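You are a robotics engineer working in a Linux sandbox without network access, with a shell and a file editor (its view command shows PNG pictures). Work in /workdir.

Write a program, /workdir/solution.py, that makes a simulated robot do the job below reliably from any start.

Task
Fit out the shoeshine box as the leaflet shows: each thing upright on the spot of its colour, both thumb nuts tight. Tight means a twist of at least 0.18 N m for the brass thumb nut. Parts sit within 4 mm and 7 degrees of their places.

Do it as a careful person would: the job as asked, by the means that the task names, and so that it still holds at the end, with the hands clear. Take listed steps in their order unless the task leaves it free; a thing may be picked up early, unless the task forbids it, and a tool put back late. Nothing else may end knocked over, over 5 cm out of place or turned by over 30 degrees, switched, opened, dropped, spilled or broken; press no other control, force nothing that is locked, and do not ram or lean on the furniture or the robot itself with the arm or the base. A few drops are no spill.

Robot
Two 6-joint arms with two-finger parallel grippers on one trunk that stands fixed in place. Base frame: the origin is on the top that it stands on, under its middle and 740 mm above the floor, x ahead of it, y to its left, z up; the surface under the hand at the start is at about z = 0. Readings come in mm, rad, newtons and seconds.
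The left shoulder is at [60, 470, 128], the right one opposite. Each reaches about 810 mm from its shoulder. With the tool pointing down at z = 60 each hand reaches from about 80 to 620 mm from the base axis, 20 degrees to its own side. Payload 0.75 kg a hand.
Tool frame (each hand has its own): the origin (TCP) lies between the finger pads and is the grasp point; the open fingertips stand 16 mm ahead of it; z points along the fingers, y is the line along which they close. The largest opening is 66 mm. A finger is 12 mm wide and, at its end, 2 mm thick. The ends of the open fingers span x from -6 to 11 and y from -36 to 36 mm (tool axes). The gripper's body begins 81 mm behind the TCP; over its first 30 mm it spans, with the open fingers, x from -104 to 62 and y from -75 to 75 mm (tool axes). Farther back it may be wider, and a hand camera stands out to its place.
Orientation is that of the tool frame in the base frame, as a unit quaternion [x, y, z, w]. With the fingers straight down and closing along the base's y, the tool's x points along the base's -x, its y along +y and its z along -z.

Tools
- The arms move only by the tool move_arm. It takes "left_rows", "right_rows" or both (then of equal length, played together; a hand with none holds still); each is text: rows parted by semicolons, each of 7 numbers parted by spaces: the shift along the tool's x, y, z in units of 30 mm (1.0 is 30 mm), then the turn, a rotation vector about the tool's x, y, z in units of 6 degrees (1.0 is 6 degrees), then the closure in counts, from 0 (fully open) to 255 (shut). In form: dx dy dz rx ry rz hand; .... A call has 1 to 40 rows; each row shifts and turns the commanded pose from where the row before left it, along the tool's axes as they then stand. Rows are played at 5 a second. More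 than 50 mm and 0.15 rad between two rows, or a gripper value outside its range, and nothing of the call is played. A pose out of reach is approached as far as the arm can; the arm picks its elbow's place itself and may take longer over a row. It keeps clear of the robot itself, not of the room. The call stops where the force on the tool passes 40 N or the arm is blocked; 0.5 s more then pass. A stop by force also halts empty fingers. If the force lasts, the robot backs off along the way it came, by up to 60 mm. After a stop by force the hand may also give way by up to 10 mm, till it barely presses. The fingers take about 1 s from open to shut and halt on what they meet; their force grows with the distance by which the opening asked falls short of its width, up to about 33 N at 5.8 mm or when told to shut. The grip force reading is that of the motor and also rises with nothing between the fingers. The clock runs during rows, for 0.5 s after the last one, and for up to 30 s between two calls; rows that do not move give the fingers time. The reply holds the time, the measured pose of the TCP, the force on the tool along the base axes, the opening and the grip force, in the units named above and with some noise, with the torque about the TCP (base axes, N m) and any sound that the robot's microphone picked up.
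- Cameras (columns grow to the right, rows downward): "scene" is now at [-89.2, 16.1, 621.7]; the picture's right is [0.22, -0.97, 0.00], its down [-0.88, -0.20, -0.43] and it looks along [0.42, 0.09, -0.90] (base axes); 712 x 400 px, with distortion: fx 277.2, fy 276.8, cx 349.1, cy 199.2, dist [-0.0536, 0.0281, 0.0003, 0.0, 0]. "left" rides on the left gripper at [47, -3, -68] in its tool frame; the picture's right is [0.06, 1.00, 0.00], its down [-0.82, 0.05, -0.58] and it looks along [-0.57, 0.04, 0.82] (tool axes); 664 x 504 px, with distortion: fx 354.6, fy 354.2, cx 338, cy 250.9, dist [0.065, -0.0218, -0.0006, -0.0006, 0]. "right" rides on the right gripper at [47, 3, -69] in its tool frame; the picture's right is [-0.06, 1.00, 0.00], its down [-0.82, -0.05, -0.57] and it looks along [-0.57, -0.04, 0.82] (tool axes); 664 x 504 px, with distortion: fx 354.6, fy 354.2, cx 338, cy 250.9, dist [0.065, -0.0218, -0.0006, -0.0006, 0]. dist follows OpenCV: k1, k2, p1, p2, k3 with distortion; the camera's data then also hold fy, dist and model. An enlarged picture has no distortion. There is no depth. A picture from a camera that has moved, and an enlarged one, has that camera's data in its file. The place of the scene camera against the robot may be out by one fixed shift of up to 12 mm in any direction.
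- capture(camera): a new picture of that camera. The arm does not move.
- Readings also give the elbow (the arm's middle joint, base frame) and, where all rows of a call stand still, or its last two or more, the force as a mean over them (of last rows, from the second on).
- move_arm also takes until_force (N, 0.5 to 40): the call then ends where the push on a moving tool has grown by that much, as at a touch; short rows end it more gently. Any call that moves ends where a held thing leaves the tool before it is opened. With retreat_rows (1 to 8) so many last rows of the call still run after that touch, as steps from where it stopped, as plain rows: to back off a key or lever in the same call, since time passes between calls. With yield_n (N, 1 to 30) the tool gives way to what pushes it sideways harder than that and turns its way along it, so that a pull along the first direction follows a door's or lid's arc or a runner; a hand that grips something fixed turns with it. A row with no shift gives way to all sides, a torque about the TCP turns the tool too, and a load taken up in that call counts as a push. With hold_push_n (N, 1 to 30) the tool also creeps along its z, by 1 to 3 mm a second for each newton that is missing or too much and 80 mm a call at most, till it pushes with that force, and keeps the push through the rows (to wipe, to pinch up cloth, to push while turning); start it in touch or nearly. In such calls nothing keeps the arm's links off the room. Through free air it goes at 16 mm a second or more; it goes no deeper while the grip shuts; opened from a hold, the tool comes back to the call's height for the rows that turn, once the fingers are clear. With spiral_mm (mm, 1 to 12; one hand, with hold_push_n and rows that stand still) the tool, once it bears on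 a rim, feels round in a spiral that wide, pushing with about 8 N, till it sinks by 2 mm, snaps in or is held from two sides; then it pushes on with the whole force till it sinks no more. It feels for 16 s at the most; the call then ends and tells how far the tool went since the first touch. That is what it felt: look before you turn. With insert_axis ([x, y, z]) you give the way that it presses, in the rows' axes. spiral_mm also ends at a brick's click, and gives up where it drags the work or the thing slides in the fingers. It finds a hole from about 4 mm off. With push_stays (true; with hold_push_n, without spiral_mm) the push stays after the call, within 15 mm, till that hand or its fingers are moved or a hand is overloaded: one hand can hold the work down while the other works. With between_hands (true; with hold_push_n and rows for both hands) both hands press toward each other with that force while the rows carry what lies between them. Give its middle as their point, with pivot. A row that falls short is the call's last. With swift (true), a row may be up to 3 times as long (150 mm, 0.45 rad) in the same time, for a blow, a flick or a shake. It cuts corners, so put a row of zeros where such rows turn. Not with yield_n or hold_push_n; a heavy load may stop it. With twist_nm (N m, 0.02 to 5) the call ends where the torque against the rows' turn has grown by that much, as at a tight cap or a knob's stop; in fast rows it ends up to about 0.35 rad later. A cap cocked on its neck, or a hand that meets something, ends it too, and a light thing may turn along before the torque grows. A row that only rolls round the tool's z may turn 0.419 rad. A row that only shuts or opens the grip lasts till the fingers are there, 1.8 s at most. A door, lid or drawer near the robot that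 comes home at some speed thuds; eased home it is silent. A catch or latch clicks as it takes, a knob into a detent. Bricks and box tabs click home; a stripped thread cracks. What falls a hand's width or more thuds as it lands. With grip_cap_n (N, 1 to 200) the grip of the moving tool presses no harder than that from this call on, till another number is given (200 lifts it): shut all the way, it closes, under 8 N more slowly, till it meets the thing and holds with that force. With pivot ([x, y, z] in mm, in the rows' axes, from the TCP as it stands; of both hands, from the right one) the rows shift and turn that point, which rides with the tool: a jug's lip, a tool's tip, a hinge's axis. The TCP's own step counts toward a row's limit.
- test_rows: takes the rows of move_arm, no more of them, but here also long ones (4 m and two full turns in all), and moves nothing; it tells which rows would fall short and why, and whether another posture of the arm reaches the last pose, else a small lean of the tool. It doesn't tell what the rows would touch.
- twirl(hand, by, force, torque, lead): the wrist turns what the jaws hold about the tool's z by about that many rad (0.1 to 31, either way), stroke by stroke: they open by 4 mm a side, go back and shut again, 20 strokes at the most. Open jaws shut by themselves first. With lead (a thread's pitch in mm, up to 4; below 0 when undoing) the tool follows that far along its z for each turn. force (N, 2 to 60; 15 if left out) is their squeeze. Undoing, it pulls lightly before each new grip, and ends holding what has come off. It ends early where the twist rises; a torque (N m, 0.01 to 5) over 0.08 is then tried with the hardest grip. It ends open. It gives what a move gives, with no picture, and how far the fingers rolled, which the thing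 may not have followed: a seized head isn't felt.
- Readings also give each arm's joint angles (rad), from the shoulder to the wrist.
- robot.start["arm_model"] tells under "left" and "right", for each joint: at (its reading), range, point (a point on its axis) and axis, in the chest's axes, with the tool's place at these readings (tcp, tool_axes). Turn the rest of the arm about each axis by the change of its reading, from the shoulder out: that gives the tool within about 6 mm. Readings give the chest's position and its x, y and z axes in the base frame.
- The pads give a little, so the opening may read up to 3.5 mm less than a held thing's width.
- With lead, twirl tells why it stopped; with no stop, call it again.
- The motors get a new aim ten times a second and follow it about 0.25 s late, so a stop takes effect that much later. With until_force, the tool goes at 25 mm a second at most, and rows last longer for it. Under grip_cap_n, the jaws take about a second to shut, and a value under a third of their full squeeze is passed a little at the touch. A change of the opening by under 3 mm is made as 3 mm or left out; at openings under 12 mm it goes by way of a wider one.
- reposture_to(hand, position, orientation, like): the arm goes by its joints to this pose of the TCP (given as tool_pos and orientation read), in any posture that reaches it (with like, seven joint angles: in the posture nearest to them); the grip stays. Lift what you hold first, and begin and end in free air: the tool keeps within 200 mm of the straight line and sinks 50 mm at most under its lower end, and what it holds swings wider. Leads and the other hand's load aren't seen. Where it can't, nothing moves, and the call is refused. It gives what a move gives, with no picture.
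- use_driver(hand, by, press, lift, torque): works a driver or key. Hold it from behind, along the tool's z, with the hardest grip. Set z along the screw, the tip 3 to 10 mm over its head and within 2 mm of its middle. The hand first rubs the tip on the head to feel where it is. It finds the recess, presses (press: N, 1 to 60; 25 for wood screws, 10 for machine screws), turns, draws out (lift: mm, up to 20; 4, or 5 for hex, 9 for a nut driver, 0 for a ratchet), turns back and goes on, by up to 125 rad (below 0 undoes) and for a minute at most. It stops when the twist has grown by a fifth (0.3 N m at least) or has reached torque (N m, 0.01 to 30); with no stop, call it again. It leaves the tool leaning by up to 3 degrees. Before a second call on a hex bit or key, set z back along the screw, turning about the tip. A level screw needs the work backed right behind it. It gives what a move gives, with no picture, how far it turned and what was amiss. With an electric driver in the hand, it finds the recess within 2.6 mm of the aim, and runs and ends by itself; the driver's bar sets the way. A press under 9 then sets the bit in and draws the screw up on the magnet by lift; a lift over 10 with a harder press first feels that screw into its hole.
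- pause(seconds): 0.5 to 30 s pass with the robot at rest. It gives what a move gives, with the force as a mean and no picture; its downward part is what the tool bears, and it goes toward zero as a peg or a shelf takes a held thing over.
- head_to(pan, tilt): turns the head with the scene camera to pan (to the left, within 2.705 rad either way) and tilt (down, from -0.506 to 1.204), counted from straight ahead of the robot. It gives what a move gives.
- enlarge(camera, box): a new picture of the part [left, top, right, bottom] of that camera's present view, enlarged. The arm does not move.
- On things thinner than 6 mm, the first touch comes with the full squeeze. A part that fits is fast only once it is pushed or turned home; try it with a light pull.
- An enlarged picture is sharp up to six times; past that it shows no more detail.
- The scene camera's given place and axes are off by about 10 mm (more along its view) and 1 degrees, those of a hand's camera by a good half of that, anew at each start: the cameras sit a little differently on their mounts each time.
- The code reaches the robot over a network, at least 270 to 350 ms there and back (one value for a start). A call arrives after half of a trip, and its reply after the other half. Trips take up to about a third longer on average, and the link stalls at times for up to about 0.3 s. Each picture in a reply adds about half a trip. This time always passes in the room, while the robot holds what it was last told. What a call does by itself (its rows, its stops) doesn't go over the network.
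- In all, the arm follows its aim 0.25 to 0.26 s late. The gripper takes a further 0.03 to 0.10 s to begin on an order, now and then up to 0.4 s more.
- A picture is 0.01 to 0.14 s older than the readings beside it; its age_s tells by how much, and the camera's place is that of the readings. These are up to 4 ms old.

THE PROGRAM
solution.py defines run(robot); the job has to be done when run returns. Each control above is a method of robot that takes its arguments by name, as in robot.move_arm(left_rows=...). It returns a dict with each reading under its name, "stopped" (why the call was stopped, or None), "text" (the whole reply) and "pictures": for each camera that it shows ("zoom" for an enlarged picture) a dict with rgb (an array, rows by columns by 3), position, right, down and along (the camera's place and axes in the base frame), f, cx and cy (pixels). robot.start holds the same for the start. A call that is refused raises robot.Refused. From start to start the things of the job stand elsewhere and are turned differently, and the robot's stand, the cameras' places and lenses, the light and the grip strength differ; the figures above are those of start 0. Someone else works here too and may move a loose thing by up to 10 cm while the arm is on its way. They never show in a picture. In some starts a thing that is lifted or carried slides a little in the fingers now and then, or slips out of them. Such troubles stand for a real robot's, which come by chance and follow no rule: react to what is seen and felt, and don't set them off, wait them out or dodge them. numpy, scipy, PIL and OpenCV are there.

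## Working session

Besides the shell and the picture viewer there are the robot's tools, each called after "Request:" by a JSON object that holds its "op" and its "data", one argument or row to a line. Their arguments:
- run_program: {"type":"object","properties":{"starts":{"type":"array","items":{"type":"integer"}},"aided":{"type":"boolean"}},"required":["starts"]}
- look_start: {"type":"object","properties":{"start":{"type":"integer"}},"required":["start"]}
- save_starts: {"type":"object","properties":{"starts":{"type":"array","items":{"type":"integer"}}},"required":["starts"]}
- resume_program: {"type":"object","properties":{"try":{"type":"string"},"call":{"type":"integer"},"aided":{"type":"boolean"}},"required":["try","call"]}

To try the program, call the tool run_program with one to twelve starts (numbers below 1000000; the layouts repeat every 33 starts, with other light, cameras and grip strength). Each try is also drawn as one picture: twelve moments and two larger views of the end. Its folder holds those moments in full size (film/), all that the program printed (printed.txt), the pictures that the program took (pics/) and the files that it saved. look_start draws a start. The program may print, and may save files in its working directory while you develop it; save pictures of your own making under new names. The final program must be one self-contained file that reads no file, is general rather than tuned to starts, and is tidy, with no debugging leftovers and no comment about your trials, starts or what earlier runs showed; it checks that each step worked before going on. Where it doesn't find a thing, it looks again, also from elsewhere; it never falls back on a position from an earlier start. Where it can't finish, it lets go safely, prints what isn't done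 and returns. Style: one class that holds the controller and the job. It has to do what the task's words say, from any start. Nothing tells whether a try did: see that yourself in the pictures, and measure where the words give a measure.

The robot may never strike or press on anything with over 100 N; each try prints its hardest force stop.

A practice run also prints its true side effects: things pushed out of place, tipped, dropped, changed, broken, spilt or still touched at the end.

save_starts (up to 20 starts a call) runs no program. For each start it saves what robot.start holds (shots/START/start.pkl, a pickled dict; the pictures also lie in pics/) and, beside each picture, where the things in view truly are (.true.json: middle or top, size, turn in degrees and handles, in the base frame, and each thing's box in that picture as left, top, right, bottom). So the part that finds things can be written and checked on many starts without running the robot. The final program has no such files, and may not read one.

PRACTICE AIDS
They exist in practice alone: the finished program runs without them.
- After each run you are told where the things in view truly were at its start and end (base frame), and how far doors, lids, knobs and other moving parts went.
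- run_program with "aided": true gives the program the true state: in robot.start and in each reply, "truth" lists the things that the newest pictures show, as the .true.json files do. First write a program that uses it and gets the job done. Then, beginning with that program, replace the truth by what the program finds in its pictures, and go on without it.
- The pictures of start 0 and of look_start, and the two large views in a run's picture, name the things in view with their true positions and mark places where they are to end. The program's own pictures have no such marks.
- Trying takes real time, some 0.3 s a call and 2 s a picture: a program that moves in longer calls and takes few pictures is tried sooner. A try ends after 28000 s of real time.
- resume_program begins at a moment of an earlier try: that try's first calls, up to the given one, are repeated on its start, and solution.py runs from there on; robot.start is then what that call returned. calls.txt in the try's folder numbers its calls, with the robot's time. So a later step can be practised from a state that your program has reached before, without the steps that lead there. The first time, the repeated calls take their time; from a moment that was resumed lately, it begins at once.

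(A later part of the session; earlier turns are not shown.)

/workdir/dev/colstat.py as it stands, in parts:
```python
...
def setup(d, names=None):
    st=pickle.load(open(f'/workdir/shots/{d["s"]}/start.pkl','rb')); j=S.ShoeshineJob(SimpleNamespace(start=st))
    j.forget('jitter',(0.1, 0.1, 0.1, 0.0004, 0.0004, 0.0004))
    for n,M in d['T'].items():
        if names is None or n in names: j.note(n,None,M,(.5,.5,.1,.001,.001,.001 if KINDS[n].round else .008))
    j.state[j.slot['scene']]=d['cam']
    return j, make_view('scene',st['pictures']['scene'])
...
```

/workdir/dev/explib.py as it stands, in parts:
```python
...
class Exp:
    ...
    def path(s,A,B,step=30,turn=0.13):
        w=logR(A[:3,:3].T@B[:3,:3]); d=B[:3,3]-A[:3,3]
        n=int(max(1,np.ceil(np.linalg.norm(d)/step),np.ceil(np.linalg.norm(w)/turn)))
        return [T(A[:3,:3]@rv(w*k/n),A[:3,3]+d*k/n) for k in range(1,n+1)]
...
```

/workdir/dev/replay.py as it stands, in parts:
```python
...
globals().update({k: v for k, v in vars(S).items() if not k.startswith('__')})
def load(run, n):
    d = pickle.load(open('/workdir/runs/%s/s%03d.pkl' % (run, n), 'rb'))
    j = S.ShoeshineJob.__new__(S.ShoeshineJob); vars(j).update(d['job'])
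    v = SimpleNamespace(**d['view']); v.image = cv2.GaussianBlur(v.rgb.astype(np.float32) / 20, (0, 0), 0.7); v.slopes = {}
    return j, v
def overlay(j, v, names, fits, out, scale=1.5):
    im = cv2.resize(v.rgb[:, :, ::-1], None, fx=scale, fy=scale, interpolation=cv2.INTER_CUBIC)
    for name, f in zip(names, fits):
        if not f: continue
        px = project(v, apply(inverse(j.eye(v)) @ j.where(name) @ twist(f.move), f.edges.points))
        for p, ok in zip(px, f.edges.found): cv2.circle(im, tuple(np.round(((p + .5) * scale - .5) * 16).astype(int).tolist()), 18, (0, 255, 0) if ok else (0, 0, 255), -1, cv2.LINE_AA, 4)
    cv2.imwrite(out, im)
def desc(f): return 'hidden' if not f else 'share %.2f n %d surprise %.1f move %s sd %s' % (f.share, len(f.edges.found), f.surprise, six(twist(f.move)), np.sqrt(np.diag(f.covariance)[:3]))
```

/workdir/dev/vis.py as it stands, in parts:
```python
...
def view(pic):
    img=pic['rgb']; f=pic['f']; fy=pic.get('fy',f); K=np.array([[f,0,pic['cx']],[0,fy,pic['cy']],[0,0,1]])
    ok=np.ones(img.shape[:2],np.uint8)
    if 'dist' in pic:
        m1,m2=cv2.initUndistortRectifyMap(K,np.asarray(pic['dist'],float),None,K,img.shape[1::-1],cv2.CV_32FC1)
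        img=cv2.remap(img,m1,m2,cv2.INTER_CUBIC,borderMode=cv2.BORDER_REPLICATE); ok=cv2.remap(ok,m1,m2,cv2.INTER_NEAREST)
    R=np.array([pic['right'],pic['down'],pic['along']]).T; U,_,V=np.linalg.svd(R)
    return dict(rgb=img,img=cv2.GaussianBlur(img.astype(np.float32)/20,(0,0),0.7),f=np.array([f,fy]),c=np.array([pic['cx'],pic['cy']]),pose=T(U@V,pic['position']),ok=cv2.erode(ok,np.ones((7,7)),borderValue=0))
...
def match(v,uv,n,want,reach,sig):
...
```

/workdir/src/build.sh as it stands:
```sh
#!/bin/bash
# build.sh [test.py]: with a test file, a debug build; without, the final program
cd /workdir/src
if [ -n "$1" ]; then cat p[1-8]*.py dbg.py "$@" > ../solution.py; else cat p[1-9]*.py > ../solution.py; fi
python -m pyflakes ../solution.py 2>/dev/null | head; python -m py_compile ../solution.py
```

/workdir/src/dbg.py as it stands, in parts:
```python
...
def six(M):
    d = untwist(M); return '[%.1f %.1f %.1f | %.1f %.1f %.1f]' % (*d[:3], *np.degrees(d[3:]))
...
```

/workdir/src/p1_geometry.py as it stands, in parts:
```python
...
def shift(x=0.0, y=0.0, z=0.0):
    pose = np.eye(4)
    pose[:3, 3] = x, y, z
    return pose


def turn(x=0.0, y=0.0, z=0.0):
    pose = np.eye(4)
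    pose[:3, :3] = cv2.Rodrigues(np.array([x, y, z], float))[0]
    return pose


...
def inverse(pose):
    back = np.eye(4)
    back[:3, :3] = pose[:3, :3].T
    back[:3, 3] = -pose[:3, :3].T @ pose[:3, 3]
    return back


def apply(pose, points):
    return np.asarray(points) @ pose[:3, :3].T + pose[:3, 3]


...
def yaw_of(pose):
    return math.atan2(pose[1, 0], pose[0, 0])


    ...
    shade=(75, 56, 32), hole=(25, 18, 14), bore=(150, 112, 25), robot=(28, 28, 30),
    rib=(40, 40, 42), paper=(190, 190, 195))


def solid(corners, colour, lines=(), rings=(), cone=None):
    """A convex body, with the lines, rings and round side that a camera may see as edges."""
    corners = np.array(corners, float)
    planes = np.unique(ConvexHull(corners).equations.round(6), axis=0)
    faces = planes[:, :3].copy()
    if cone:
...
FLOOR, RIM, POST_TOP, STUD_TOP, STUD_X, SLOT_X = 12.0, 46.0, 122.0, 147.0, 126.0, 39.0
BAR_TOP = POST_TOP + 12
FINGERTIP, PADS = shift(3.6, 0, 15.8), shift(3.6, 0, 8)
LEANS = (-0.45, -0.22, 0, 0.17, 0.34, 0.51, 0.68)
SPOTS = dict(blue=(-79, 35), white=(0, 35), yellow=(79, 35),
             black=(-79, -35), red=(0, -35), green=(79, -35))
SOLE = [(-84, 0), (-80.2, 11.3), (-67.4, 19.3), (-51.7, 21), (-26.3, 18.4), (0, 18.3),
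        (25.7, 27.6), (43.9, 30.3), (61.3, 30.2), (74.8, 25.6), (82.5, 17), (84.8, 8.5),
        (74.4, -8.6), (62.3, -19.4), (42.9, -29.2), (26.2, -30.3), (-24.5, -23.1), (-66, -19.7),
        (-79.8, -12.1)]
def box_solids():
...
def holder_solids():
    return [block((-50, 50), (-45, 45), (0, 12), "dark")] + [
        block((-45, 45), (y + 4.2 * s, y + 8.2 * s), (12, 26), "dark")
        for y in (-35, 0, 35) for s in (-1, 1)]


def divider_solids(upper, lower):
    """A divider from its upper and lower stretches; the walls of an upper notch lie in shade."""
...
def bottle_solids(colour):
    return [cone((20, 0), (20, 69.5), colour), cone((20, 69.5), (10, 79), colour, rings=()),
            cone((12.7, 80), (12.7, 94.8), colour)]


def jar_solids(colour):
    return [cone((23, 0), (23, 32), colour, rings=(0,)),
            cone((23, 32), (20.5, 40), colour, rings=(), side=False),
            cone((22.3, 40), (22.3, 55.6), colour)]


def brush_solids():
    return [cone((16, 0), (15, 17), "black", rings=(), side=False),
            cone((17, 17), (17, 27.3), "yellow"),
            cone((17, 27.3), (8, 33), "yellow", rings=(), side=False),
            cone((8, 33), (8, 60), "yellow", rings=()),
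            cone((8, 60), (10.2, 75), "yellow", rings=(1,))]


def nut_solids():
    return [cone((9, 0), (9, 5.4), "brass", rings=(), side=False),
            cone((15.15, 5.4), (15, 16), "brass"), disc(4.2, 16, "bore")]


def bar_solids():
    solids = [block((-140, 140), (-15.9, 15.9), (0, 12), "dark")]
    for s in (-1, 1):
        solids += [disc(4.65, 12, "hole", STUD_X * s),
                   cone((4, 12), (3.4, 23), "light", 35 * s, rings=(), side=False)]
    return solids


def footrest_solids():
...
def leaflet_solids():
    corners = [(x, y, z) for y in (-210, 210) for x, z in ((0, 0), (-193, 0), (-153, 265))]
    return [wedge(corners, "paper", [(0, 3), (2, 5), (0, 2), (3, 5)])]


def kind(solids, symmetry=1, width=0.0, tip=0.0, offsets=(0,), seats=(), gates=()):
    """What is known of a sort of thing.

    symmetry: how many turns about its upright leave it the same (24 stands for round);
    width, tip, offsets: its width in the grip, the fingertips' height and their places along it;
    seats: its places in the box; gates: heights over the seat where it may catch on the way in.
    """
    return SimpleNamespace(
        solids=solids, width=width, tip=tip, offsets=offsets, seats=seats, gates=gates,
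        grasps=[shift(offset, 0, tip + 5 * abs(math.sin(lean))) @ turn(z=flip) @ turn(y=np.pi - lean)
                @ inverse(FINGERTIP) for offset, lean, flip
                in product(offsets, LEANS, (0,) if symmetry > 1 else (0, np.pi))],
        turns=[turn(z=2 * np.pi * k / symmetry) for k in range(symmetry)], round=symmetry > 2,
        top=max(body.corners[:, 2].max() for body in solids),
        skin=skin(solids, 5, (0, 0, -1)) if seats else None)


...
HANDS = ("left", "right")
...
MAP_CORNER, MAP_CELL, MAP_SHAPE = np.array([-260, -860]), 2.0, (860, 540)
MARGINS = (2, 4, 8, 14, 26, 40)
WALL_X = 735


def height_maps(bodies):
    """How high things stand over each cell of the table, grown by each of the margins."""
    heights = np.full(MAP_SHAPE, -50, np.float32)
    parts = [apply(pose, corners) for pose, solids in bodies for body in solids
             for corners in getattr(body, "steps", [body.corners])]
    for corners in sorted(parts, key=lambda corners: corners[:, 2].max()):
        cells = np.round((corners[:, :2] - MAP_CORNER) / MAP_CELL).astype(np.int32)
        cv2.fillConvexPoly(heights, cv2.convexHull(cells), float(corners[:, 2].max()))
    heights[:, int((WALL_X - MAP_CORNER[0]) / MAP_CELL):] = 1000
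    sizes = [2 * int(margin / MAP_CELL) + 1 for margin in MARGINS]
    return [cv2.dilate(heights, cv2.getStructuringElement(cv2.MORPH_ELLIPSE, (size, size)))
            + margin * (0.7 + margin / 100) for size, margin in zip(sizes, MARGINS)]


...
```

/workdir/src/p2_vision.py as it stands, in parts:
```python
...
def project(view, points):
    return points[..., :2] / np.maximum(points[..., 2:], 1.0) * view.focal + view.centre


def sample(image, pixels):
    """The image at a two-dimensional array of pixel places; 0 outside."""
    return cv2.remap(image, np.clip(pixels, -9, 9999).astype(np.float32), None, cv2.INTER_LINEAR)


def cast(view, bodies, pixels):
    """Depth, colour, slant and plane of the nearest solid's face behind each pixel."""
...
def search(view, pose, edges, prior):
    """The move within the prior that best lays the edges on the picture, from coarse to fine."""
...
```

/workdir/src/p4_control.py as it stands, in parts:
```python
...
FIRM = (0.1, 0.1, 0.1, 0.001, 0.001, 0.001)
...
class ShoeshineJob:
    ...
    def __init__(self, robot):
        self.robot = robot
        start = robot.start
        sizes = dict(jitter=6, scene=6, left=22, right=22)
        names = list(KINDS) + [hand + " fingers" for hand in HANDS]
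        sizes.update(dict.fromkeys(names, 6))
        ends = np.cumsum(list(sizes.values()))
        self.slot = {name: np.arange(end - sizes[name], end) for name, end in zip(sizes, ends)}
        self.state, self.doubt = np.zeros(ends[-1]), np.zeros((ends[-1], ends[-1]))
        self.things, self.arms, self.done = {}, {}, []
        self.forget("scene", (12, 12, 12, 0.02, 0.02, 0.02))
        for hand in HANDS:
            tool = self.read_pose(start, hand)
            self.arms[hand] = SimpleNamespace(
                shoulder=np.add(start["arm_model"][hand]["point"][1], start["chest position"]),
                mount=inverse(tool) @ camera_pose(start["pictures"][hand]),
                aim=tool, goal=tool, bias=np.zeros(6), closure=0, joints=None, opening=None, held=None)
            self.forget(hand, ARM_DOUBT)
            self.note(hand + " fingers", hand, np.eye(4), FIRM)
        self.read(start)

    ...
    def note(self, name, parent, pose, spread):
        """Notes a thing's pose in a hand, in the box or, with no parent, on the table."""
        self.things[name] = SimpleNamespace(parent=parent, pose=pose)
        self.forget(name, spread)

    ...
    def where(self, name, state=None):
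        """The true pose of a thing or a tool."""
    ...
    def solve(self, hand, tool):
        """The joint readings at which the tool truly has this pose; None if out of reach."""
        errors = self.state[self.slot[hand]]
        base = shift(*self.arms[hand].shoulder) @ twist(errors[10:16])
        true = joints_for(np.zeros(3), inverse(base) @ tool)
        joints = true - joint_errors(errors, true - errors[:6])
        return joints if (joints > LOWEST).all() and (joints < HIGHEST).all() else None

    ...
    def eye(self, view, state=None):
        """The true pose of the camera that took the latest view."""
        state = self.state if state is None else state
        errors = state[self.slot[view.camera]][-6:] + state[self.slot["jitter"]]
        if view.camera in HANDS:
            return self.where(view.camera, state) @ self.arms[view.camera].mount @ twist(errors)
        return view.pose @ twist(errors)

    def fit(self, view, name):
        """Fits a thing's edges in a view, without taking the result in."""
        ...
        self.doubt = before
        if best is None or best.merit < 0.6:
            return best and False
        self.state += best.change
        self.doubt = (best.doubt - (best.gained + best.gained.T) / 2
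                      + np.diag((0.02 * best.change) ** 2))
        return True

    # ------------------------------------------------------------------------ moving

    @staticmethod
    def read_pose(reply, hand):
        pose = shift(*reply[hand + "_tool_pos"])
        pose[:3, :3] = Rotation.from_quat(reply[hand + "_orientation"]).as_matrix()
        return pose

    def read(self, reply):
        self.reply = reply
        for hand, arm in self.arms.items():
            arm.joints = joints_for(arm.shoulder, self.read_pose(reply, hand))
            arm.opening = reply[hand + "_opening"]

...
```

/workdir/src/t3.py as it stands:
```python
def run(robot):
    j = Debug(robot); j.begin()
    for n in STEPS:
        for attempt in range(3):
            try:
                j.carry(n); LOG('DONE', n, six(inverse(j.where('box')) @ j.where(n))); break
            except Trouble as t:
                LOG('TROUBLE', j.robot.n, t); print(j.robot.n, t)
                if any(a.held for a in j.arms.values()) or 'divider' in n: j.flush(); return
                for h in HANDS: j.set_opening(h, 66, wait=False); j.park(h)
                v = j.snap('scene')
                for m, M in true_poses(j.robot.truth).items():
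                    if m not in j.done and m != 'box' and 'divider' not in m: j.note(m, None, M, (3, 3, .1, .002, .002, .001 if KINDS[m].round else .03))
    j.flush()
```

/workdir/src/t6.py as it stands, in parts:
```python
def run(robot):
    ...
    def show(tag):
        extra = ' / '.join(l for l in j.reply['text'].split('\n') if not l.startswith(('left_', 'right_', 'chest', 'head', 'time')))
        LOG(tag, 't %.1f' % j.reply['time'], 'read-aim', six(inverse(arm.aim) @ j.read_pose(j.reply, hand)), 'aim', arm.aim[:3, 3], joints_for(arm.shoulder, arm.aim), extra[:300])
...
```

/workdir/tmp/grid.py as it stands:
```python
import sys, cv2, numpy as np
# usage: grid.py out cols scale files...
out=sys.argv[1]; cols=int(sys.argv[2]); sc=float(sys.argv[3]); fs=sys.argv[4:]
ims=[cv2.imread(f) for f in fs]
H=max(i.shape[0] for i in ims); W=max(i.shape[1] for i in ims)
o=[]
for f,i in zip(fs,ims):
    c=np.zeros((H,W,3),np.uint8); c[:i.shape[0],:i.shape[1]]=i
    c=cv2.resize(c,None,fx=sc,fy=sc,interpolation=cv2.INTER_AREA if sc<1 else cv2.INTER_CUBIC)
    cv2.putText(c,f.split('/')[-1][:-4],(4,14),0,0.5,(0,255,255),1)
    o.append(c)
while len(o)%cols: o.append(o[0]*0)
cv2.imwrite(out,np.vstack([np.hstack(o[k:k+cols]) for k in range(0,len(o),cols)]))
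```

View /workdir/tmp/a.png

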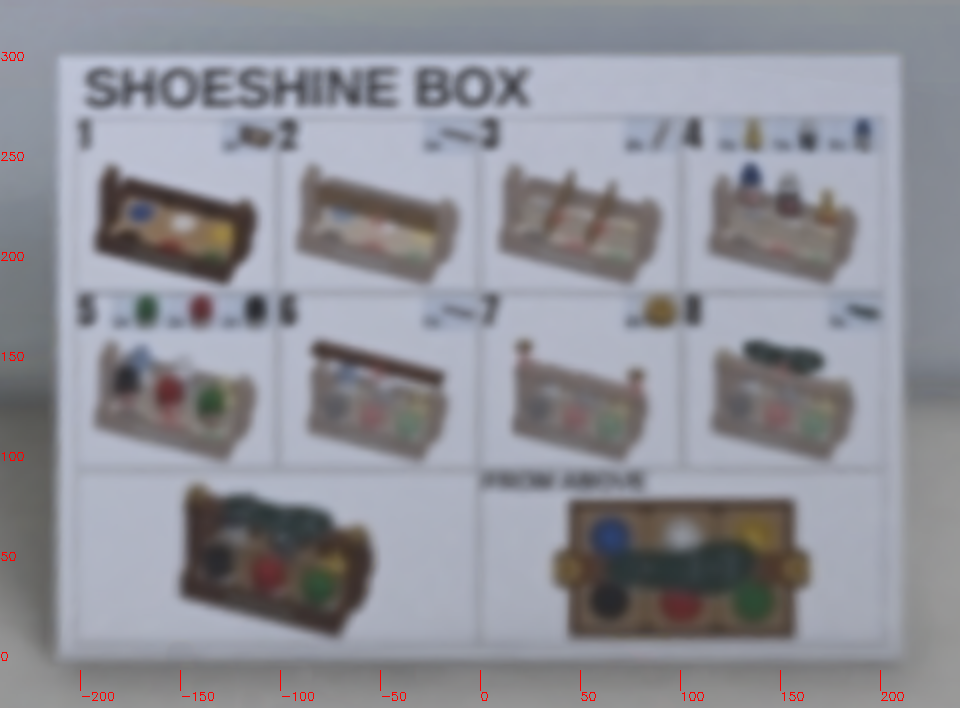

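```bash
cd /workdir; cp -r src tmp/src_027; python - <<'E'
import re
p='src/p1_geometry.py'; s=open(p).read()
s=s.replace('''    rib=(40, 40, 42), paper=(190, 190, 195))
''','''    rib=(40, 40, 42), paper=(190, 190, 195))
# Against the table, as logarithms: red less green, blue less green, least and most lightness.
TINTS = dict(
    red=(0.95, 0.08, -1.0, -0.3), green=(-0.6, -0.38, -1.0, -0.35), blue=(-0.55, 0.6, -1.0, -0.2),
    yellow=(0.16, -0.85, -0.9, 0.25), black=(-0.04, 0.12, -1.5, -0.6), white=(-0.03, 0.09, -0.1, 0.4),
    dark=(0.27, -0.12, -1.3, -0.45), light=(0.19, -0.27, -1.0, -0.1), sole=(-0.36, 0.02, -1.3, -0.7),
    paper=(-0.025, 0.075, 0.1, 0.4))
''')
a=s.index('def kind(solids'); b=s.index('STEPS = ')
s=s[:a]+'''def rings(*circles, x=0.0, y=0.0):
    """Eight points on each level circle, given as (radius, height)."""
    return [(x + radius * math.cos(a), y + radius * math.sin(a), z)
            for radius, z in circles for a in np.arange(8) * np.pi / 4]


def on_sheet(*rows):
    """Points on the leaflet, from rows of (height along the sheet, places across it)."""
    return [(-up / 2, y, 0.866 * up) for up, ys in rows for y in ys]


def kind(solids, marks, symmetry=1, width=0.0, tip=0.0, offsets=(0,), seats=(), gates=()):
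    """What is known of a sort of thing.

    marks: colours, each with points that show it and points that do not;
    symmetry: how many turns about its upright leave it the same (24 stands for round);
    width, tip, offsets: its width in the grip, the fingertips' height and their places along it;
    seats: its places in the box; gates: heights over the seat where it may catch on the way in.
    """
    return SimpleNamespace(
        solids=solids, width=width, tip=tip, offsets=offsets, seats=seats, gates=gates,
        marks=[(colour, list(inside), list(outside)) for colour, inside, outside in marks],
        grasps=[shift(offset, 0, tip + 5 * abs(math.sin(lean))) @ turn(z=flip) @ turn(y=np.pi - lean)
                @ inverse(FINGERTIP) for offset, lean, flip
                in product(offsets, LEANS, (0,) if symmetry > 1 else (0, np.pi))],
        turns=[turn(z=2 * np.pi * k / symmetry) for k in range(symmetry)], round=symmetry > 2,
        top=max(body.corners[:, 2].max() for body in solids),
        skin=skin(solids, 5, (0, 0, -1)) if seats else None)


def cell_kind(solids, colour, inside, outside, width, tip):
    return kind(solids, [(colour, rings(*inside), rings(*outside))], 24, width, tip,
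                seats=[shift(*SPOTS[colour], FLOOR)], gates=(44,))


def bottle_kind(colour):
    return cell_kind(bottle_solids(colour), colour, [(6, 95), (15, 74)], [(21, 95), (28, 74)], 40, 54)


def jar_kind(colour):
    return cell_kind(jar_solids(colour), colour, [(6, 56), (16, 56)], [(30, 56)], 44.6, 41)


def divider_kind(upper, lower, offsets, seats, gates):
    end = upper[-1][1]
    marks = [("light", product(np.linspace(8 - end, end - 8, 8), [0], (30, 40)),
              product((-end - 10, end + 10), [0], (30, 40)))]
    return kind(divider_solids(upper, lower), marks, 2, 5, 23, offsets, seats, gates)


SHORT_DIVIDER = divider_kind(
    [(-67, 67)], [(-67, -3), (3, 67)], (-42, -33, -24),
    [shift(x, 0, FLOOR) @ turn(z=np.pi / 2) for x in (-SLOT_X, SLOT_X)], (44, 31, 22))
NUT = kind(nut_solids(), [("yellow", rings((10, 16)), rings((22, 16)))], 24, 29.5, 4, (-3.3,),
           [shift(x, 0, BAR_TOP) for x in (-STUD_X, STUD_X)], (13,))
KINDS = {
    "box": kind(box_solids(), [(colour, rings((10, FLOOR), x=x, y=y), ())
                               for colour, (x, y) in SPOTS.items()]
                + [("dark", product(range(-100, 101, 40), (-72, 72), [RIM]), ())]),
    "leaflet": kind(leaflet_solids(), [(
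        "paper", on_sheet((288, (60, 120, 190)), (245, (-135, -35, 80)), (30, (-190, -30, 15, 190)),
                          (70, (-190, -30, 15, 190)), (150, (-125, 55))),
        on_sheet((45, (-230, -130, -70, 60, 140, 230)), (210, (-150, -50, 50, 150))))]),
    "holder": kind(holder_solids(), [("dark", product((-40, 0, 40), (-42, -18, 18, 42), [16]),
                                      rings((80, 16)))], 2),
    "long divider": divider_kind([(-115, -42.2), (-35.8, 35.8), (42.2, 115)], [(-115, 115)],
                                 (-60, -15, 0, 15, 60), [shift(z=FLOOR)], (30,)),
    "short divider 1": SHORT_DIVIDER,
    "short divider 2": SHORT_DIVIDER,
    "brush": cell_kind(brush_solids(), "yellow", [(4, 75), (3, 52), (12, 30)], [(18, 75), (25, 30)],
                       18, 52),
    "white bottle": bottle_kind("white"),
    "blue bottle": bottle_kind("blue"),
    "green jar": jar_kind("green"),
    "red jar": jar_kind("red"),
    "black jar": jar_kind("black"),
    "bar": kind(bar_solids(), [("dark", product(range(-132, 133, 24), (-9, 9), [12]),
                                [*product((-150, 150), (-9, 0, 9), [12]),
                                 *product((-120, -40, 40, 120), (-26, 26), [12])])],
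                2, 32, 3, (-60, -15, 0, 15, 60), [shift(z=POST_TOP)], (25,)),
    "nut 1": NUT,
    "nut 2": NUT,
    "footrest": kind(footrest_solids(), [("sole", [(0.92 * x, 0.7 * y, 12) for x, y in SOLE],
                                          [(1.1 * x, 1.4 * y, 12) for x, y in SOLE])],
                     1, 43, 4, (-14,), [shift(z=BAR_TOP)], (11,)),
}
IN_HOLDER = {"long divider": shift(0, 35, 12), "short divider 1": shift(0, 0, 12),
             "short divider 2": shift(0, -35, 12)}
'''+s[b:]
s=s.replace('''WALL_X = 735


def height_maps(bodies):''','''

def height_maps(bodies, walls):''').replace('''    heights[:, int((WALL_X - MAP_CORNER[0]) / MAP_CELL):] = 1000
''','''    ahead, left = ((walls - MAP_CORNER) / MAP_CELL).astype(int)
    heights[:, ahead:] = heights[left:] = 1000
''')
open(p,'w').write(s)

p='src/p2_vision.py'; s=open(p).read()
s=s.rstrip()+'''


# ---------------------------------------------------------------------------- finding colours

def tints(view, table):
    """Each pixel's tint against that of the table, which most of these pixels show."""
    logs, size = np.log(view.image * 20 + 6), np.array(view.rgb.shape[1::-1])

    def terms(pixels):
        u, v = np.moveaxis(pixels / size - 0.5, -1, 0)
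        return np.stack([u ** 0, u, v, u * u, u * v, v * v], -1)

    values, basis = sample(logs, table[None])[0], terms(table)
    light = np.outer(np.eye(6)[0], np.median(values, 0))
    for _ in range(6):
        weighted = basis.T / (1 + (np.linalg.norm(values - basis @ light, axis=1) / 0.12) ** 4)
        light = np.linalg.solve(weighted @ basis + np.diag([0] + [0.3] * 5), weighted @ values)
    red, green, blue = np.moveaxis(logs - terms(np.indices(size).T) @ light, -1, 0)
    return np.dstack([red - green, blue - green, (red + green + blue) / 3]).astype(np.float32)


def likeness(tint, colour):
    """0 to 1: how well tints agree with a colour, which gloss may have made paler."""
    hue, lightness = np.array(TINTS[colour][:2]), TINTS[colour][2:]
    fullness = np.clip(tint[..., :2] @ hue / (hue @ hue), 0.65, 1.25)
    miss = np.linalg.norm(tint[..., :2] - fullness[..., None] * hue, axis=-1)
    beyond = tint[..., 2] - np.clip(tint[..., 2], *lightness)
    return np.exp(-0.5 * ((miss / (0.03 + 0.1 * np.linalg.norm(hue))) ** 2 + (beyond / 0.1) ** 2))


def best_places(marks, symmetry, shows, taken):
    """The poses, best first and with their scores, at which marks fall on their colours.

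    shows(colour, z) and taken are maps of the table, as fine as every second cell of a height map.
    """
    cell = 2 * MAP_CELL
    yaws = np.arange(1 if symmetry > 2 else 120 // symmetry) * np.pi / 60
    scores = np.zeros((len(yaws), *taken.shape), np.float32)
    for colour, inside, outside in marks:
        for points, weight in ((inside, 1.0), (outside, -0.6)):
            for x, y, z in points:
                layer = (shows(colour, round(z)) - 2 * taken * (weight > 0)) * weight
                layer = (layer / len(points) / len(marks)).astype(np.float32)
                for score, place in zip(scores, complex(x, y) * np.exp(1j * yaws) / cell):
                    score += np.roll(layer, (-round(place.imag), -round(place.real)), (0, 1))
    places = []
    while len(places) < 5 and scores.max() > 0.3:
        k, row, column = np.unravel_index(scores.argmax(), scores.shape)
        places.append((scores.max(), shift(*MAP_CORNER + cell * np.array([column, row]))
                       @ turn(z=yaws[k])))
        alike = np.cos((yaws - yaws[k]) * symmetry) > 0.5
        scores[alike, max(0, row - 7):row + 8, max(0, column - 7):column + 8] = 0
    return places


'''
open(p,'w').write(s)
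E
cat > dev/findtest.py <<'E'
import sys; sys.path.insert(0,'/workdir/dev')
from colstat import *
import time
ORDER=['box','leaflet','holder','bar','footrest','blue bottle','green jar','red jar','black jar','brush','white bottle','nut 1','nut 2']
for d in pickle.load(open('/workdir/dev/set.pkl','rb')):
    if len(sys.argv)>1 and str(d['s']) not in sys.argv[1:]: continue
    j,v=setup(d,[]); out=[]; t=time.time(); T=dict(d['T'])
    for n in ORDER:
        c=j.candidates(v,n)
        if n not in T: continue
        def same(P,M): return np.linalg.norm(P[:2,3]-M[:2,3])<14 and (KINDS[n].round or np.cos((yaw_of(P)-yaw_of(M))*(1 if n=='holder' else len(KINDS[n].turns)))>.97)
        if n=='nut 1' and c and same(c[0][1],T['nut 2']): T['nut 1'],T['nut 2']=T['nut 2'],T['nut 1']
        if n=='holder' and (inverse(T[n])@T['long divider'])[1,3]<0: T[n]=T[n]@turn(z=np.pi)
        k=[i for i,(s,P) in enumerate(c) if same(P,T[n])]
        other=max([s for i,(s,P) in enumerate(c) if i not in k],default=0)
        if not k or k[0]>0 or c[0][0]<.5 or other>c[0][0]-.1: out.append('%s:%s(%.2f/%.2f)'%(n,k[0] if k else '-',c[k[0]][0] if k else 0,other))
        j.note(n,None,T[n],FIRM)
        if n=='holder':
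            for m in IN_HOLDER: j.note(m,'holder',IN_HOLDER[m],FIRM)
    print(d['s'],' '.join(out),'%.0fs'%(time.time()-t),flush=True)
E
python - <<'E'
p='/workdir/src/p4_control.py'; s=open(p).read()
s=s.replace('''        self.things, self.arms, self.done = {}, {}, []
''','''        self.things, self.arms, self.done = {}, {}, []
        self.walls = np.array([700.0, 600.0])
''')
s=s.replace('''    # ------------------------------------------------------------------------ moving
''','''    def backdrop(self, view):
        """A view's tints, and for each pixel the depth of what is known to be there."""
        back = inverse(self.eye(view))
        bodies = [(back @ pose, solids) for pose, solids in self.bodies()]
        size = view.rgb.shape[1::-1]
        coarse = np.indices(np.add(size, 2) // 3).T * 3 + 1
        depth = cast(view, bodies, coarse.reshape(-1, 2))[0].reshape(coarse.shape[:2])
        depth = depth.astype(np.float32).repeat(3, 0).repeat(3, 1)[:size[1], :size[0]] * view.valid
        table = project(view, apply(back, list(product(range(0, 700, 12), range(-540, 580, 12), [0]))))
        table = table[sample(depth, table[None])[0] > 9e5]
        return tints(view, table), depth

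    def candidates(self, view, name):
        """The free places on the table at which a view shows the colours of a missing thing."""
        tint, depth = self.backdrop(view)
        back = inverse(self.eye(view))
        taken = height_maps(self.bodies(HANDS), self.walls + 30)[0][::2, ::2] > 3
        grid = MAP_CORNER + 2 * MAP_CELL * np.indices(taken.shape[::-1]).T
        taken |= (grid < TABLE_CORNER).any(2)

        @lru_cache(maxsize=None)
        def shows(colour, z):
            seen = apply(back, np.dstack([grid, np.full(taken.shape, z)]))
            pixels = project(view, seen)
            hidden = (sample(depth, pixels) < seen[..., 2] - 5) | (seen[..., 2] < 20)
            return np.where(hidden, 0.25, likeness(sample(tint, pixels), colour))

        riders = self.riders(name)
        marks = [(colour, apply(pose, inside), apply(pose, np.reshape(outside, (-1, 3))))
                 for member, pose in {name: np.eye(4), **riders}.items()
                 for colour, inside, outside in KINDS[member].marks]
        return best_places(marks, 1 if riders else len(KINDS[name].turns), shows, taken)

    def riders(self, name):
        return IN_HOLDER if name == "holder" else {}

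    # ------------------------------------------------------------------------ moving
''')
open(p,'w').write(s)
p='/workdir/src/p1_geometry.py'; s=open(p).read()
s=s.replace("MARGINS = (2, 4, 8, 14, 26, 40)\n","MARGINS = (2, 4, 8, 14, 26, 40)\nTABLE_CORNER = (-80, -680)\n")
open(p,'w').write(s)
E
src/build.sh t3.py; python dev/findtest.py $(seq 0 12)
```

```text
0 leaflet:-(0.00/0.86) white bottle:0(0.67/0.66) nut 1:0(0.99/0.93) 3s
1 leaflet:-(0.00/0.90) nut 1:0(0.97/0.95) 3s
2 white bottle:-(0.00/0.61) 3s
3 leaflet:-(0.00/0.97) bar:0(0.71/0.65) white bottle:0(0.71/0.63) nut 1:0(0.91/0.91) 3s
4 leaflet:0(0.82/0.78) white bottle:-(0.00/0.68) nut 2:0(0.48/0.32) 3s
5 leaflet:-(0.00/0.37) holder:0(0.51/0.47) nut 1:0(0.97/0.92) 3s
6 leaflet:3(0.55/0.62) white bottle:0(0.74/0.65) 3s
7 holder:0(0.58/0.57) footrest:-(0.00/0.00) white bottle:0(0.73/0.67) nut 1:0(1.00/0.99) 3s
8 leaflet:-(0.00/0.79) white bottle:0(0.66/0.63) nut 1:0(0.98/0.90) 3s
9 white bottle:0(0.72/0.66) 3s
10 white bottle:0(0.72/0.69) nut 1:0(0.99/0.90) 3s
11 leaflet:-(0.00/0.49) green jar:-(0.00/0.32) nut 1:0(0.97/0.93) 3s
12 leaflet:-(0.00/0.54) blue bottle:0(0.73/0.63) white bottle:0(0.68/0.61) 3s
```

```bash
cd /workdir; cat > tmp/r5.py <<'E'
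import sys; sys.path.insert(0,'/workdir/dev')
from colstat import *
D=pickle.load(open('/workdir/dev/set.pkl','rb')); fs=[]
for s in (0,2,4,6,7,11):
    d=D[s]; j,v=setup(d); im=cv2.resize(v.rgb[:,:,::-1],None,fx=1.4,fy=1.4)
    for n,col in (('leaflet',(0,0,255)),('white bottle',(255,0,255))):
        th=j.things.pop(n); c=j.candidates(v,n); j.things[n]=th
        print(s,n,[('%.2f'%a,six(inverse(th.pose)@P)) for a,P in c[:3]])
        for k,(a,P) in enumerate(c[:1] if n=='leaflet' else c[:4]):
            for p in project(v,apply(inverse(j.eye(v))@P,KINDS[n].marks[0][1])): cv2.circle(im,tuple((p*1.4).astype(int).tolist()),1+(k==0),col,-1)
    for n in ('leaflet','white bottle'):
        for p in project(v,apply(inverse(j.eye(v))@j.where(n),KINDS[n].solids[0].corners)): cv2.circle(im,tuple((p*1.4).astype(int).tolist()),1+2*(n=='leaflet'),(0,255,0),-1)
    fs.append('tmp/o%d.jpg'%len(fs)); cv2.imwrite(fs[-1],im[:380,150:850])
import subprocess; subprocess.run(['python','tmp/grid.py','tmp/a.png','2','1']+fs)
E
python tmp/r5.py
```

```text
0 leaflet [('0.86', '[8.2 17.8 0.0 | 0.0 0.0 4.0]'), ('0.84', '[-3.2 -18.4 0.0 | 0.0 0.0 -5.0]'), ('0.76', '[-63.4 -7.4 0.0 | 0.0 0.0 178.0]')]
0 white bottle [('0.67', '[-0.5 1.9 0.0 | 0.0 0.0 14.0]'), ('0.66', '[0.7 311.4 0.0 | 0.0 0.0 14.0]'), ('0.63', '[-13.8 369.6 0.0 | 0.0 0.0 14.0]')]
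2 leaflet [('0.86', '[-8.5 8.0 0.0 | 0.0 0.0 -0.0]'), ('0.74', '[-12.5 -24.0 0.0 | 0.0 0.0 -9.0]'), ('0.74', '[-44.5 0.0 0.0 | 0.0 0.0 -3.0]')]
2 white bottle [('0.61', '[343.8 -188.1 0.0 | -0.0 -0.0 -99.0]'), ('0.58', '[141.7 -160.1 0.0 | -0.0 -0.0 -99.0]'), ('0.58', '[454.6 -230.0 0.0 | -0.0 -0.0 -99.0]')]
4 leaflet [('0.82', '[3.7 12.3 0.0 | 0.0 0.0 2.0]'), ('0.78', '[-16.8 -19.4 0.0 | 0.0 0.0 -10.0]'), ('0.66', '[-48.8 -18.8 0.0 | 0.0 0.0 -4.0]')]
4 white bottle [('0.68', '[395.8 108.9 0.0 | 0.0 0.0 -87.0]'), ('0.67', '[89.1 76.8 0.0 | 0.0 0.0 -87.0]'), ('0.63', '[292.2 99.4 0.0 | 0.0 0.0 -87.0]')]
6 leaflet [('0.63', '[-32.5 -6.0 0.0 | 0.0 0.0 177.0]'), ('0.59', '[-64.5 2.0 0.0 | 0.0 0.0 180.0]'), ('0.57', '[-116.5 -46.0 0.0 | -0.0 -0.0 -147.0]')]
6 white bottle [('0.74', '[-0.2 2.2 0.0 | 0.0 0.0 121.0]'), ('0.65', '[-436.4 -133.9 0.0 | 0.0 0.0 121.0]'), ('0.64', '[-381.5 -100.9 0.0 | 0.0 0.0 121.0]')]
7 leaflet [('0.67', '[7.1 10.3 0.0 | 0.0 0.0 -2.0]'), ('0.56', '[-25.9 10.2 0.0 | 0.0 0.0 -5.0]'), ('0.50', '[-0.7 -20.8 0.0 | 0.0 0.0 -8.0]')]
7 white bottle [('0.73', '[0.8 -1.2 0.0 | 0.0 0.0 -10.0]'), ('0.67', '[117.5 384.4 0.0 | 0.0 0.0 -10.0]'), ('0.64', '[105.0 520.7 0.0 | 0.0 0.0 -10.0]')]
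11 leaflet [('0.49', '[11.9 18.8 0.0 | 0.0 0.0 5.0]'), ('0.44', '[-19.8 9.7 0.0 | 0.0 0.0 -4.0]'), ('0.40', '[-14.9 -130.2 0.0 | 0.0 0.0 155.0]')]
11 white bottle [('0.74', '[1.7 2.6 0.0 | 0.0 0.0 128.0]'), ('0.64', '[-397.2 26.0 0.0 | 0.0 0.0 128.0]'), ('0.59', '[-679.6 -138.8 0.0 | 0.0 0.0 128.0]')]
```

View /workdir/tmp/a.png

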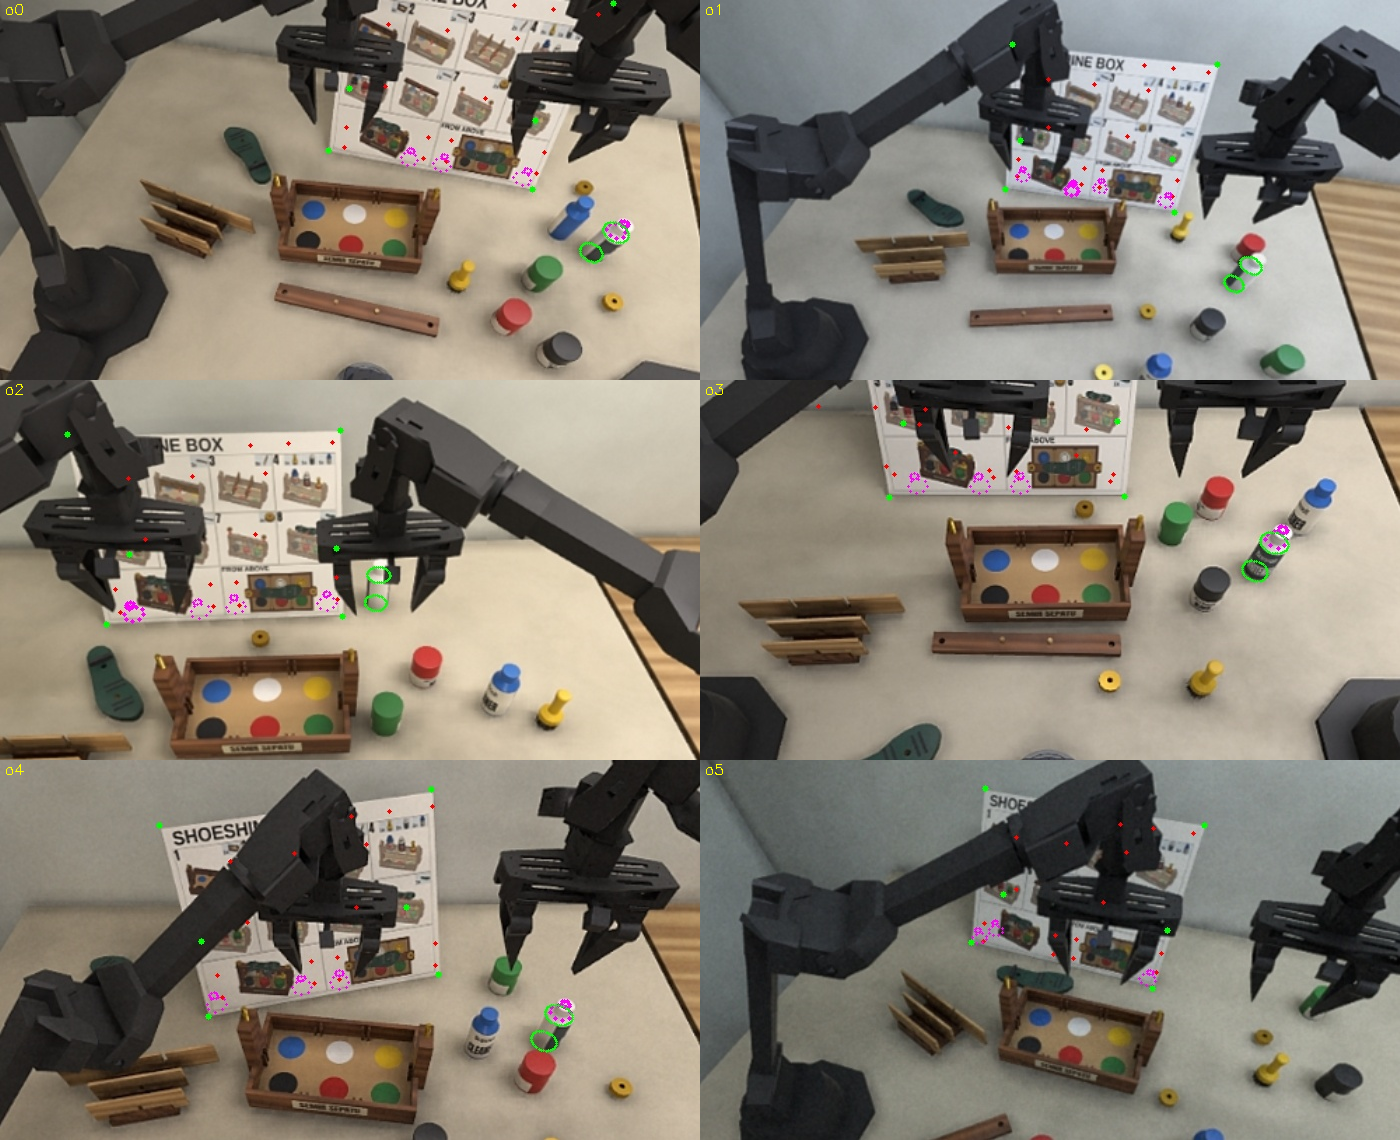

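```bash
cd /workdir; python - <<'E'
import re,glob,numpy as np
SP=dict(brush=(79,35),white=(0,35),blue=(-79,35),green=(79,-35),red=(0,-35),black=(-79,-35))
for f in sorted(glob.glob('runs/027_start*/log.txt')):
    L=open(f).read().split('\n'); out=[]
    for i,l in enumerate(L):
        m=re.match(r'DONE (\w+).*\[(\S+) (\S+) (\S+) ',l)
        if m and m[1] in SP:
            sh=re.search(r': (\w+)\s+(\S+)',L[i-1]); out.append('%s %.1f(%s %s)'%(m[1],np.hypot(float(m[2])-SP[m[1]][0],float(m[3])-SP[m[1]][1]),sh[1][0],sh[2]))
    print(f[5:17],' '.join(out))
E
grep -h "False\|None" runs/027_start*/log.txt | grep sees | cut -c1-110 | awk '{$1="";print}' | sort | cut -c1-100 | head -50
```

```text
027_start0/l brush 2.0(T 0.96) white 3.1(T 0.82) blue 2.0(T 0.93) green 2.0(T 0.81) red 1.6(T 0.93)
027_start11/ brush 0.6(T 0.94) white 4.4(T 0.87)
027_start13/ 
027_start15/ 
027_start3/l brush 2.2(T 0.92) white 2.7(T 0.89) blue 1.5(T 0.83) green 0.5(T 0.70) red 0.4(T 0.94) black 3.0(T 0.87)
027_start4/l brush 0.8(T 0.92) white 1.6(T 0.84) blue 2.6(T 0.91) green 0.4(T 0.81) red 2.8(T 0.70) black 0.9(T 0.83)
027_start7/l brush 0.5(T 0.97) white 4.1(T 0.92)
027_start8/l brush 2.0(T 0.96) white 2.0(T 0.96) blue 2.4(T 0.94) green 0.5(T 0.84) red 4.7(T 0.76) black 2.9(F 0.25)
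 right sees black jar: False 0.25 n53 s2.2 [-1.1 -2.0 1.2 | 1.5 -0.5 -0.0] OFF -0.3 -0.7 -0.1
 right sees blue bottle: False 0.60 n163 s3.4 [1.7 4.6 -0.4 | 4.2 -1.3 0.0] // 0.50 n171 s1.8 [2.9 9
 right sees green jar: False 0.00 n66 s0.0 // 0.00 n67 s0.3 [-1.2 -0.5 -0.0 | 0.0 -0.0 0.0] OFF 60.2
 right sees nut 2: None OFF 0.0 0.0 0.0
 right sees red jar: False 0.03 n82 s0.4 // 0.04 n81 s0.9 [2.9 -3.3 0.0 | -0.0 -0.0 -0.0] OFF -92.6 
 scene sees holder: False 0.44 n128 s2.1 [-1.9 -7.6 0.1 | -0.0 0.0 -0.2] OFF 0.0 0.0 0.0 yaw 0.0
 scene sees holder: False 0.45 n176 s4.0 [-0.0 13.8 0.0 | -0.1 0.0 0.2] OFF 0.0 0.0 -0.0 yaw 0.0
 scene sees holder: False 0.48 n179 s3.9 [-0.7 -14.9 -0.4 | -0.0 -0.1 1.0] OFF 0.0 0.0 0.0 yaw 0.0
 scene sees holder: False 0.52 n173 s4.5 [6.3 -16.3 -0.2 | 0.0 -0.0 0.1] OFF 0.0 0.0 0.0 yaw 0.0
 scene sees holder: False 0.57 n179 s4.4 [0.7 -16.4 -0.2 | 0.0 -0.0 0.3] OFF 0.0 0.0 -0.0 yaw 0.0
 scene sees holder: False 0.58 n158 s3.7 [1.8 -13.1 -0.3 | 0.0 -0.0 0.5] OFF 0.0 0.0 0.0 yaw 0.0
 scene sees holder: False 0.60 n125 s2.4 [-1.5 -8.6 -0.1 | 0.1 -0.0 0.2] OFF 0.0 0.0 0.0 yaw 0.0
 scene sees long divider: False 0.53 n126 s3.5 [2.4 -4.0 -0.8 | 1.8 -0.1 0.1] OFF 0.0 -1.0 0.0 yaw 0
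 scene sees short divider 1: False 0.73 n58 s5.1 [3.4 -0.7 -0.1 | 0.5 0.1 -1.5] OFF -5.6 -2.5 -0.0 y
 scene sees short divider 1: None OFF -0.1 -0.1 2.8 yaw -0.3
 scene sees short divider 1: None OFF -0.1 0.1 0.5 yaw -0.5
 scene sees short divider 1: None OFF -0.2 -0.8 0.4 yaw -0.4
 scene sees short divider 1: None OFF -0.3 -0.1 0.8 yaw -0.4
 scene sees short divider 1: None OFF -0.4 -0.6 2.0 yaw -0.2
 scene sees short divider 1: None OFF -0.6 -0.2 0.8 yaw -0.1
 scene sees short divider 1: None OFF -0.6 -1.0 0.9 yaw -0.2
 scene sees short divider 1: None OFF -0.7 -0.7 1.6 yaw 0.5
 scene sees short divider 1: None OFF -0.7 0.1 0.6 yaw -0.4
 scene sees short divider 1: None OFF -0.8 0.1 0.1 yaw -0.3
 scene sees short divider 1: None OFF -1.2 0.2 0.6 yaw -0.2
 scene sees short divider 1: None OFF -1.2 0.7 0.4 yaw -0.4
 scene sees short divider 1: None OFF -1.6 -0.3 0.7 yaw -0.5
 scene sees short divider 1: None OFF 0.0 -0.1 0.1 yaw 0.1
 scene sees short divider 1: None OFF 0.1 -0.3 1.3 yaw -0.1
 scene sees short divider 1: None OFF 0.2 -0.2 0.3 yaw -0.5
 scene sees short divider 1: None OFF 0.3 -0.4 0.7 yaw 0.3
 scene sees short divider 1: None OFF 0.3 0.0 1.2 yaw -0.1
 scene sees short divider 1: None OFF 0.4 -0.4 0.3 yaw 0.1
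 scene sees short divider 1: None OFF 0.4 -0.6 0.1 yaw 0.0
 scene sees short divider 1: None OFF 0.5 -1.0 0.8 yaw 0.2
 scene sees short divider 1: None OFF 0.7 -0.3 0.1 yaw -0.1
 scene sees short divider 2: False 0.49 n73 s1.0 // 0.59 n70 s3.0 [3.1 -0.8 4.1 | -0.3 -6.9 -1.4] OF
 scene sees short divider 2: None OFF -0.2 -0.4 -0.6 yaw 0.4
 scene sees short divider 2: None OFF -0.8 -0.2 1.1 yaw 0.3
 scene sees short divider 2: None OFF -0.9 -0.5 0.3 yaw -0.4
 scene sees short divider 2: None OFF -1.5 -0.8 0.5 yaw -0.2
 scene sees short divider 2: None OFF 0.0 0.2 -0.0 yaw -0.5
 scene sees short divider 2: None OFF 0.5 0.4 0.0 yaw 0.4
```

```bash
cd /workdir; grep -h "sees holder" runs/027_start*/log.txt | cut -c1-100; grep -n "black jar: False" runs/027_start8/log.txt | cut -c1-80;  cat > tmp/r5.py <<'E'
import sys; sys.path.insert(0,'/workdir/dev')
from replay import *
fs=[]
def show(run,n,name,crop=None):
    j,v=load(run,n); j.doubt*=1e-4; f=j.fit(v,name); print(run,n,desc(f)); o='tmp/o%d.jpg'%len(fs); fs.append(o)
    f.move*=0; overlay(j,v,[name],[f],o,3)
    px=project(v,apply(inverse(j.eye(v))@j.where(name),[(0,0,15)]))[0]*3; im=cv2.imread(o); x,y=np.clip(px.astype(int),(330,250),(im.shape[1]-330,im.shape[0]-250)); cv2.imwrite(o,np.clip(im[y-250:y+250,x-330:x+330]*1.4,0,255))
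show('027_start4',8,'holder'); show('027_start8',8,'holder'); show('027_start15',32,'holder'); show('027_start8',int(sys.argv[1]),'black jar')
import subprocess; subprocess.run(['python','tmp/grid.py','tmp/a.png','2','1']+fs)
E
n=$(grep "black jar: False" runs/027_start8/log.txt | awk '{print $1}'); sed -i 's/^def load(run, n):/def load(run, n):/; s/j = S.ShoeshineJob.__new__(S.ShoeshineJob); vars/j = S.ShoeshineJob.__new__(S.ShoeshineJob); j.walls = np.array([740., 600]); j.missing = set(); vars/' dev/replay.py; python tmp/r5.py $n
```

```text
   8 scene sees holder: False  0.48 n179 s3.9 [-0.7 -14.9 -0.4 | -0.0 -0.1 1.0]  OFF 0.0 0.0 0.0 yaw
   8 scene sees holder: False  0.45 n176 s4.0 [-0.0 13.8 0.0 | -0.1 0.0 0.2]  OFF 0.0 0.0 -0.0 yaw 0
   8 scene sees holder: False  0.60 n125 s2.4 [-1.5 -8.6 -0.1 | 0.1 -0.0 0.2]  OFF 0.0 0.0 0.0 yaw 0
   8 scene sees holder: False  0.44 n128 s2.1 [-1.9 -7.6 0.1 | -0.0 0.0 -0.2]  OFF 0.0 0.0 0.0 yaw 0
   8 scene sees holder: False  0.57 n179 s4.4 [0.7 -16.4 -0.2 | 0.0 -0.0 0.3]  OFF 0.0 0.0 -0.0 yaw 
   8 scene sees holder: False  0.58 n158 s3.7 [1.8 -13.1 -0.3 | 0.0 -0.0 0.5]  OFF 0.0 0.0 0.0 yaw 0
   8 scene sees holder: True  0.71 n107 s2.5 [0.4 -9.1 -0.0 | 0.1 -0.0 0.8]  OFF -5.6 -2.0 -0.0 yaw 
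   8 scene sees holder: False  0.52 n173 s4.5 [6.3 -16.3 -0.2 | 0.0 -0.0 0.1]  OFF 0.0 0.0 0.0 yaw 0
274:   346 right sees black jar: False  0.25 n53 s2.2 [-1.1 -2.0 1.2 | 1.5 -0.5 
027_start4 8 share 0.70 n 158 surprise 0.7 move [0.0 -0.0 -0.0 | 0.0 -0.0 0.0] sd [0.03 0.04 0.01]
027_start8 8 share 0.68 n 174 surprise 0.8 move [-0.0 -0.0 -0.0 | 0.0 -0.0 0.0] sd [0.03 0.04 0.01]
027_start15 32 share 0.82 n 281 surprise 0.6 move [-0.0 0.0 0.0 | 0.0 0.0 -0.0] sd [0.02 0.02 0.01]
027_start8 346 share 0.37 n 48 surprise 0.2 move [-0.0 0.0 -0.0 | -0.0 -0.0 0.0] sd [0.02 0.02 0.02][ WARN:0@0.436] global loadsave.cpp:1063 imwrite_ Unsupported depth image for selected encoder is fallbacked to CV_8U.
```

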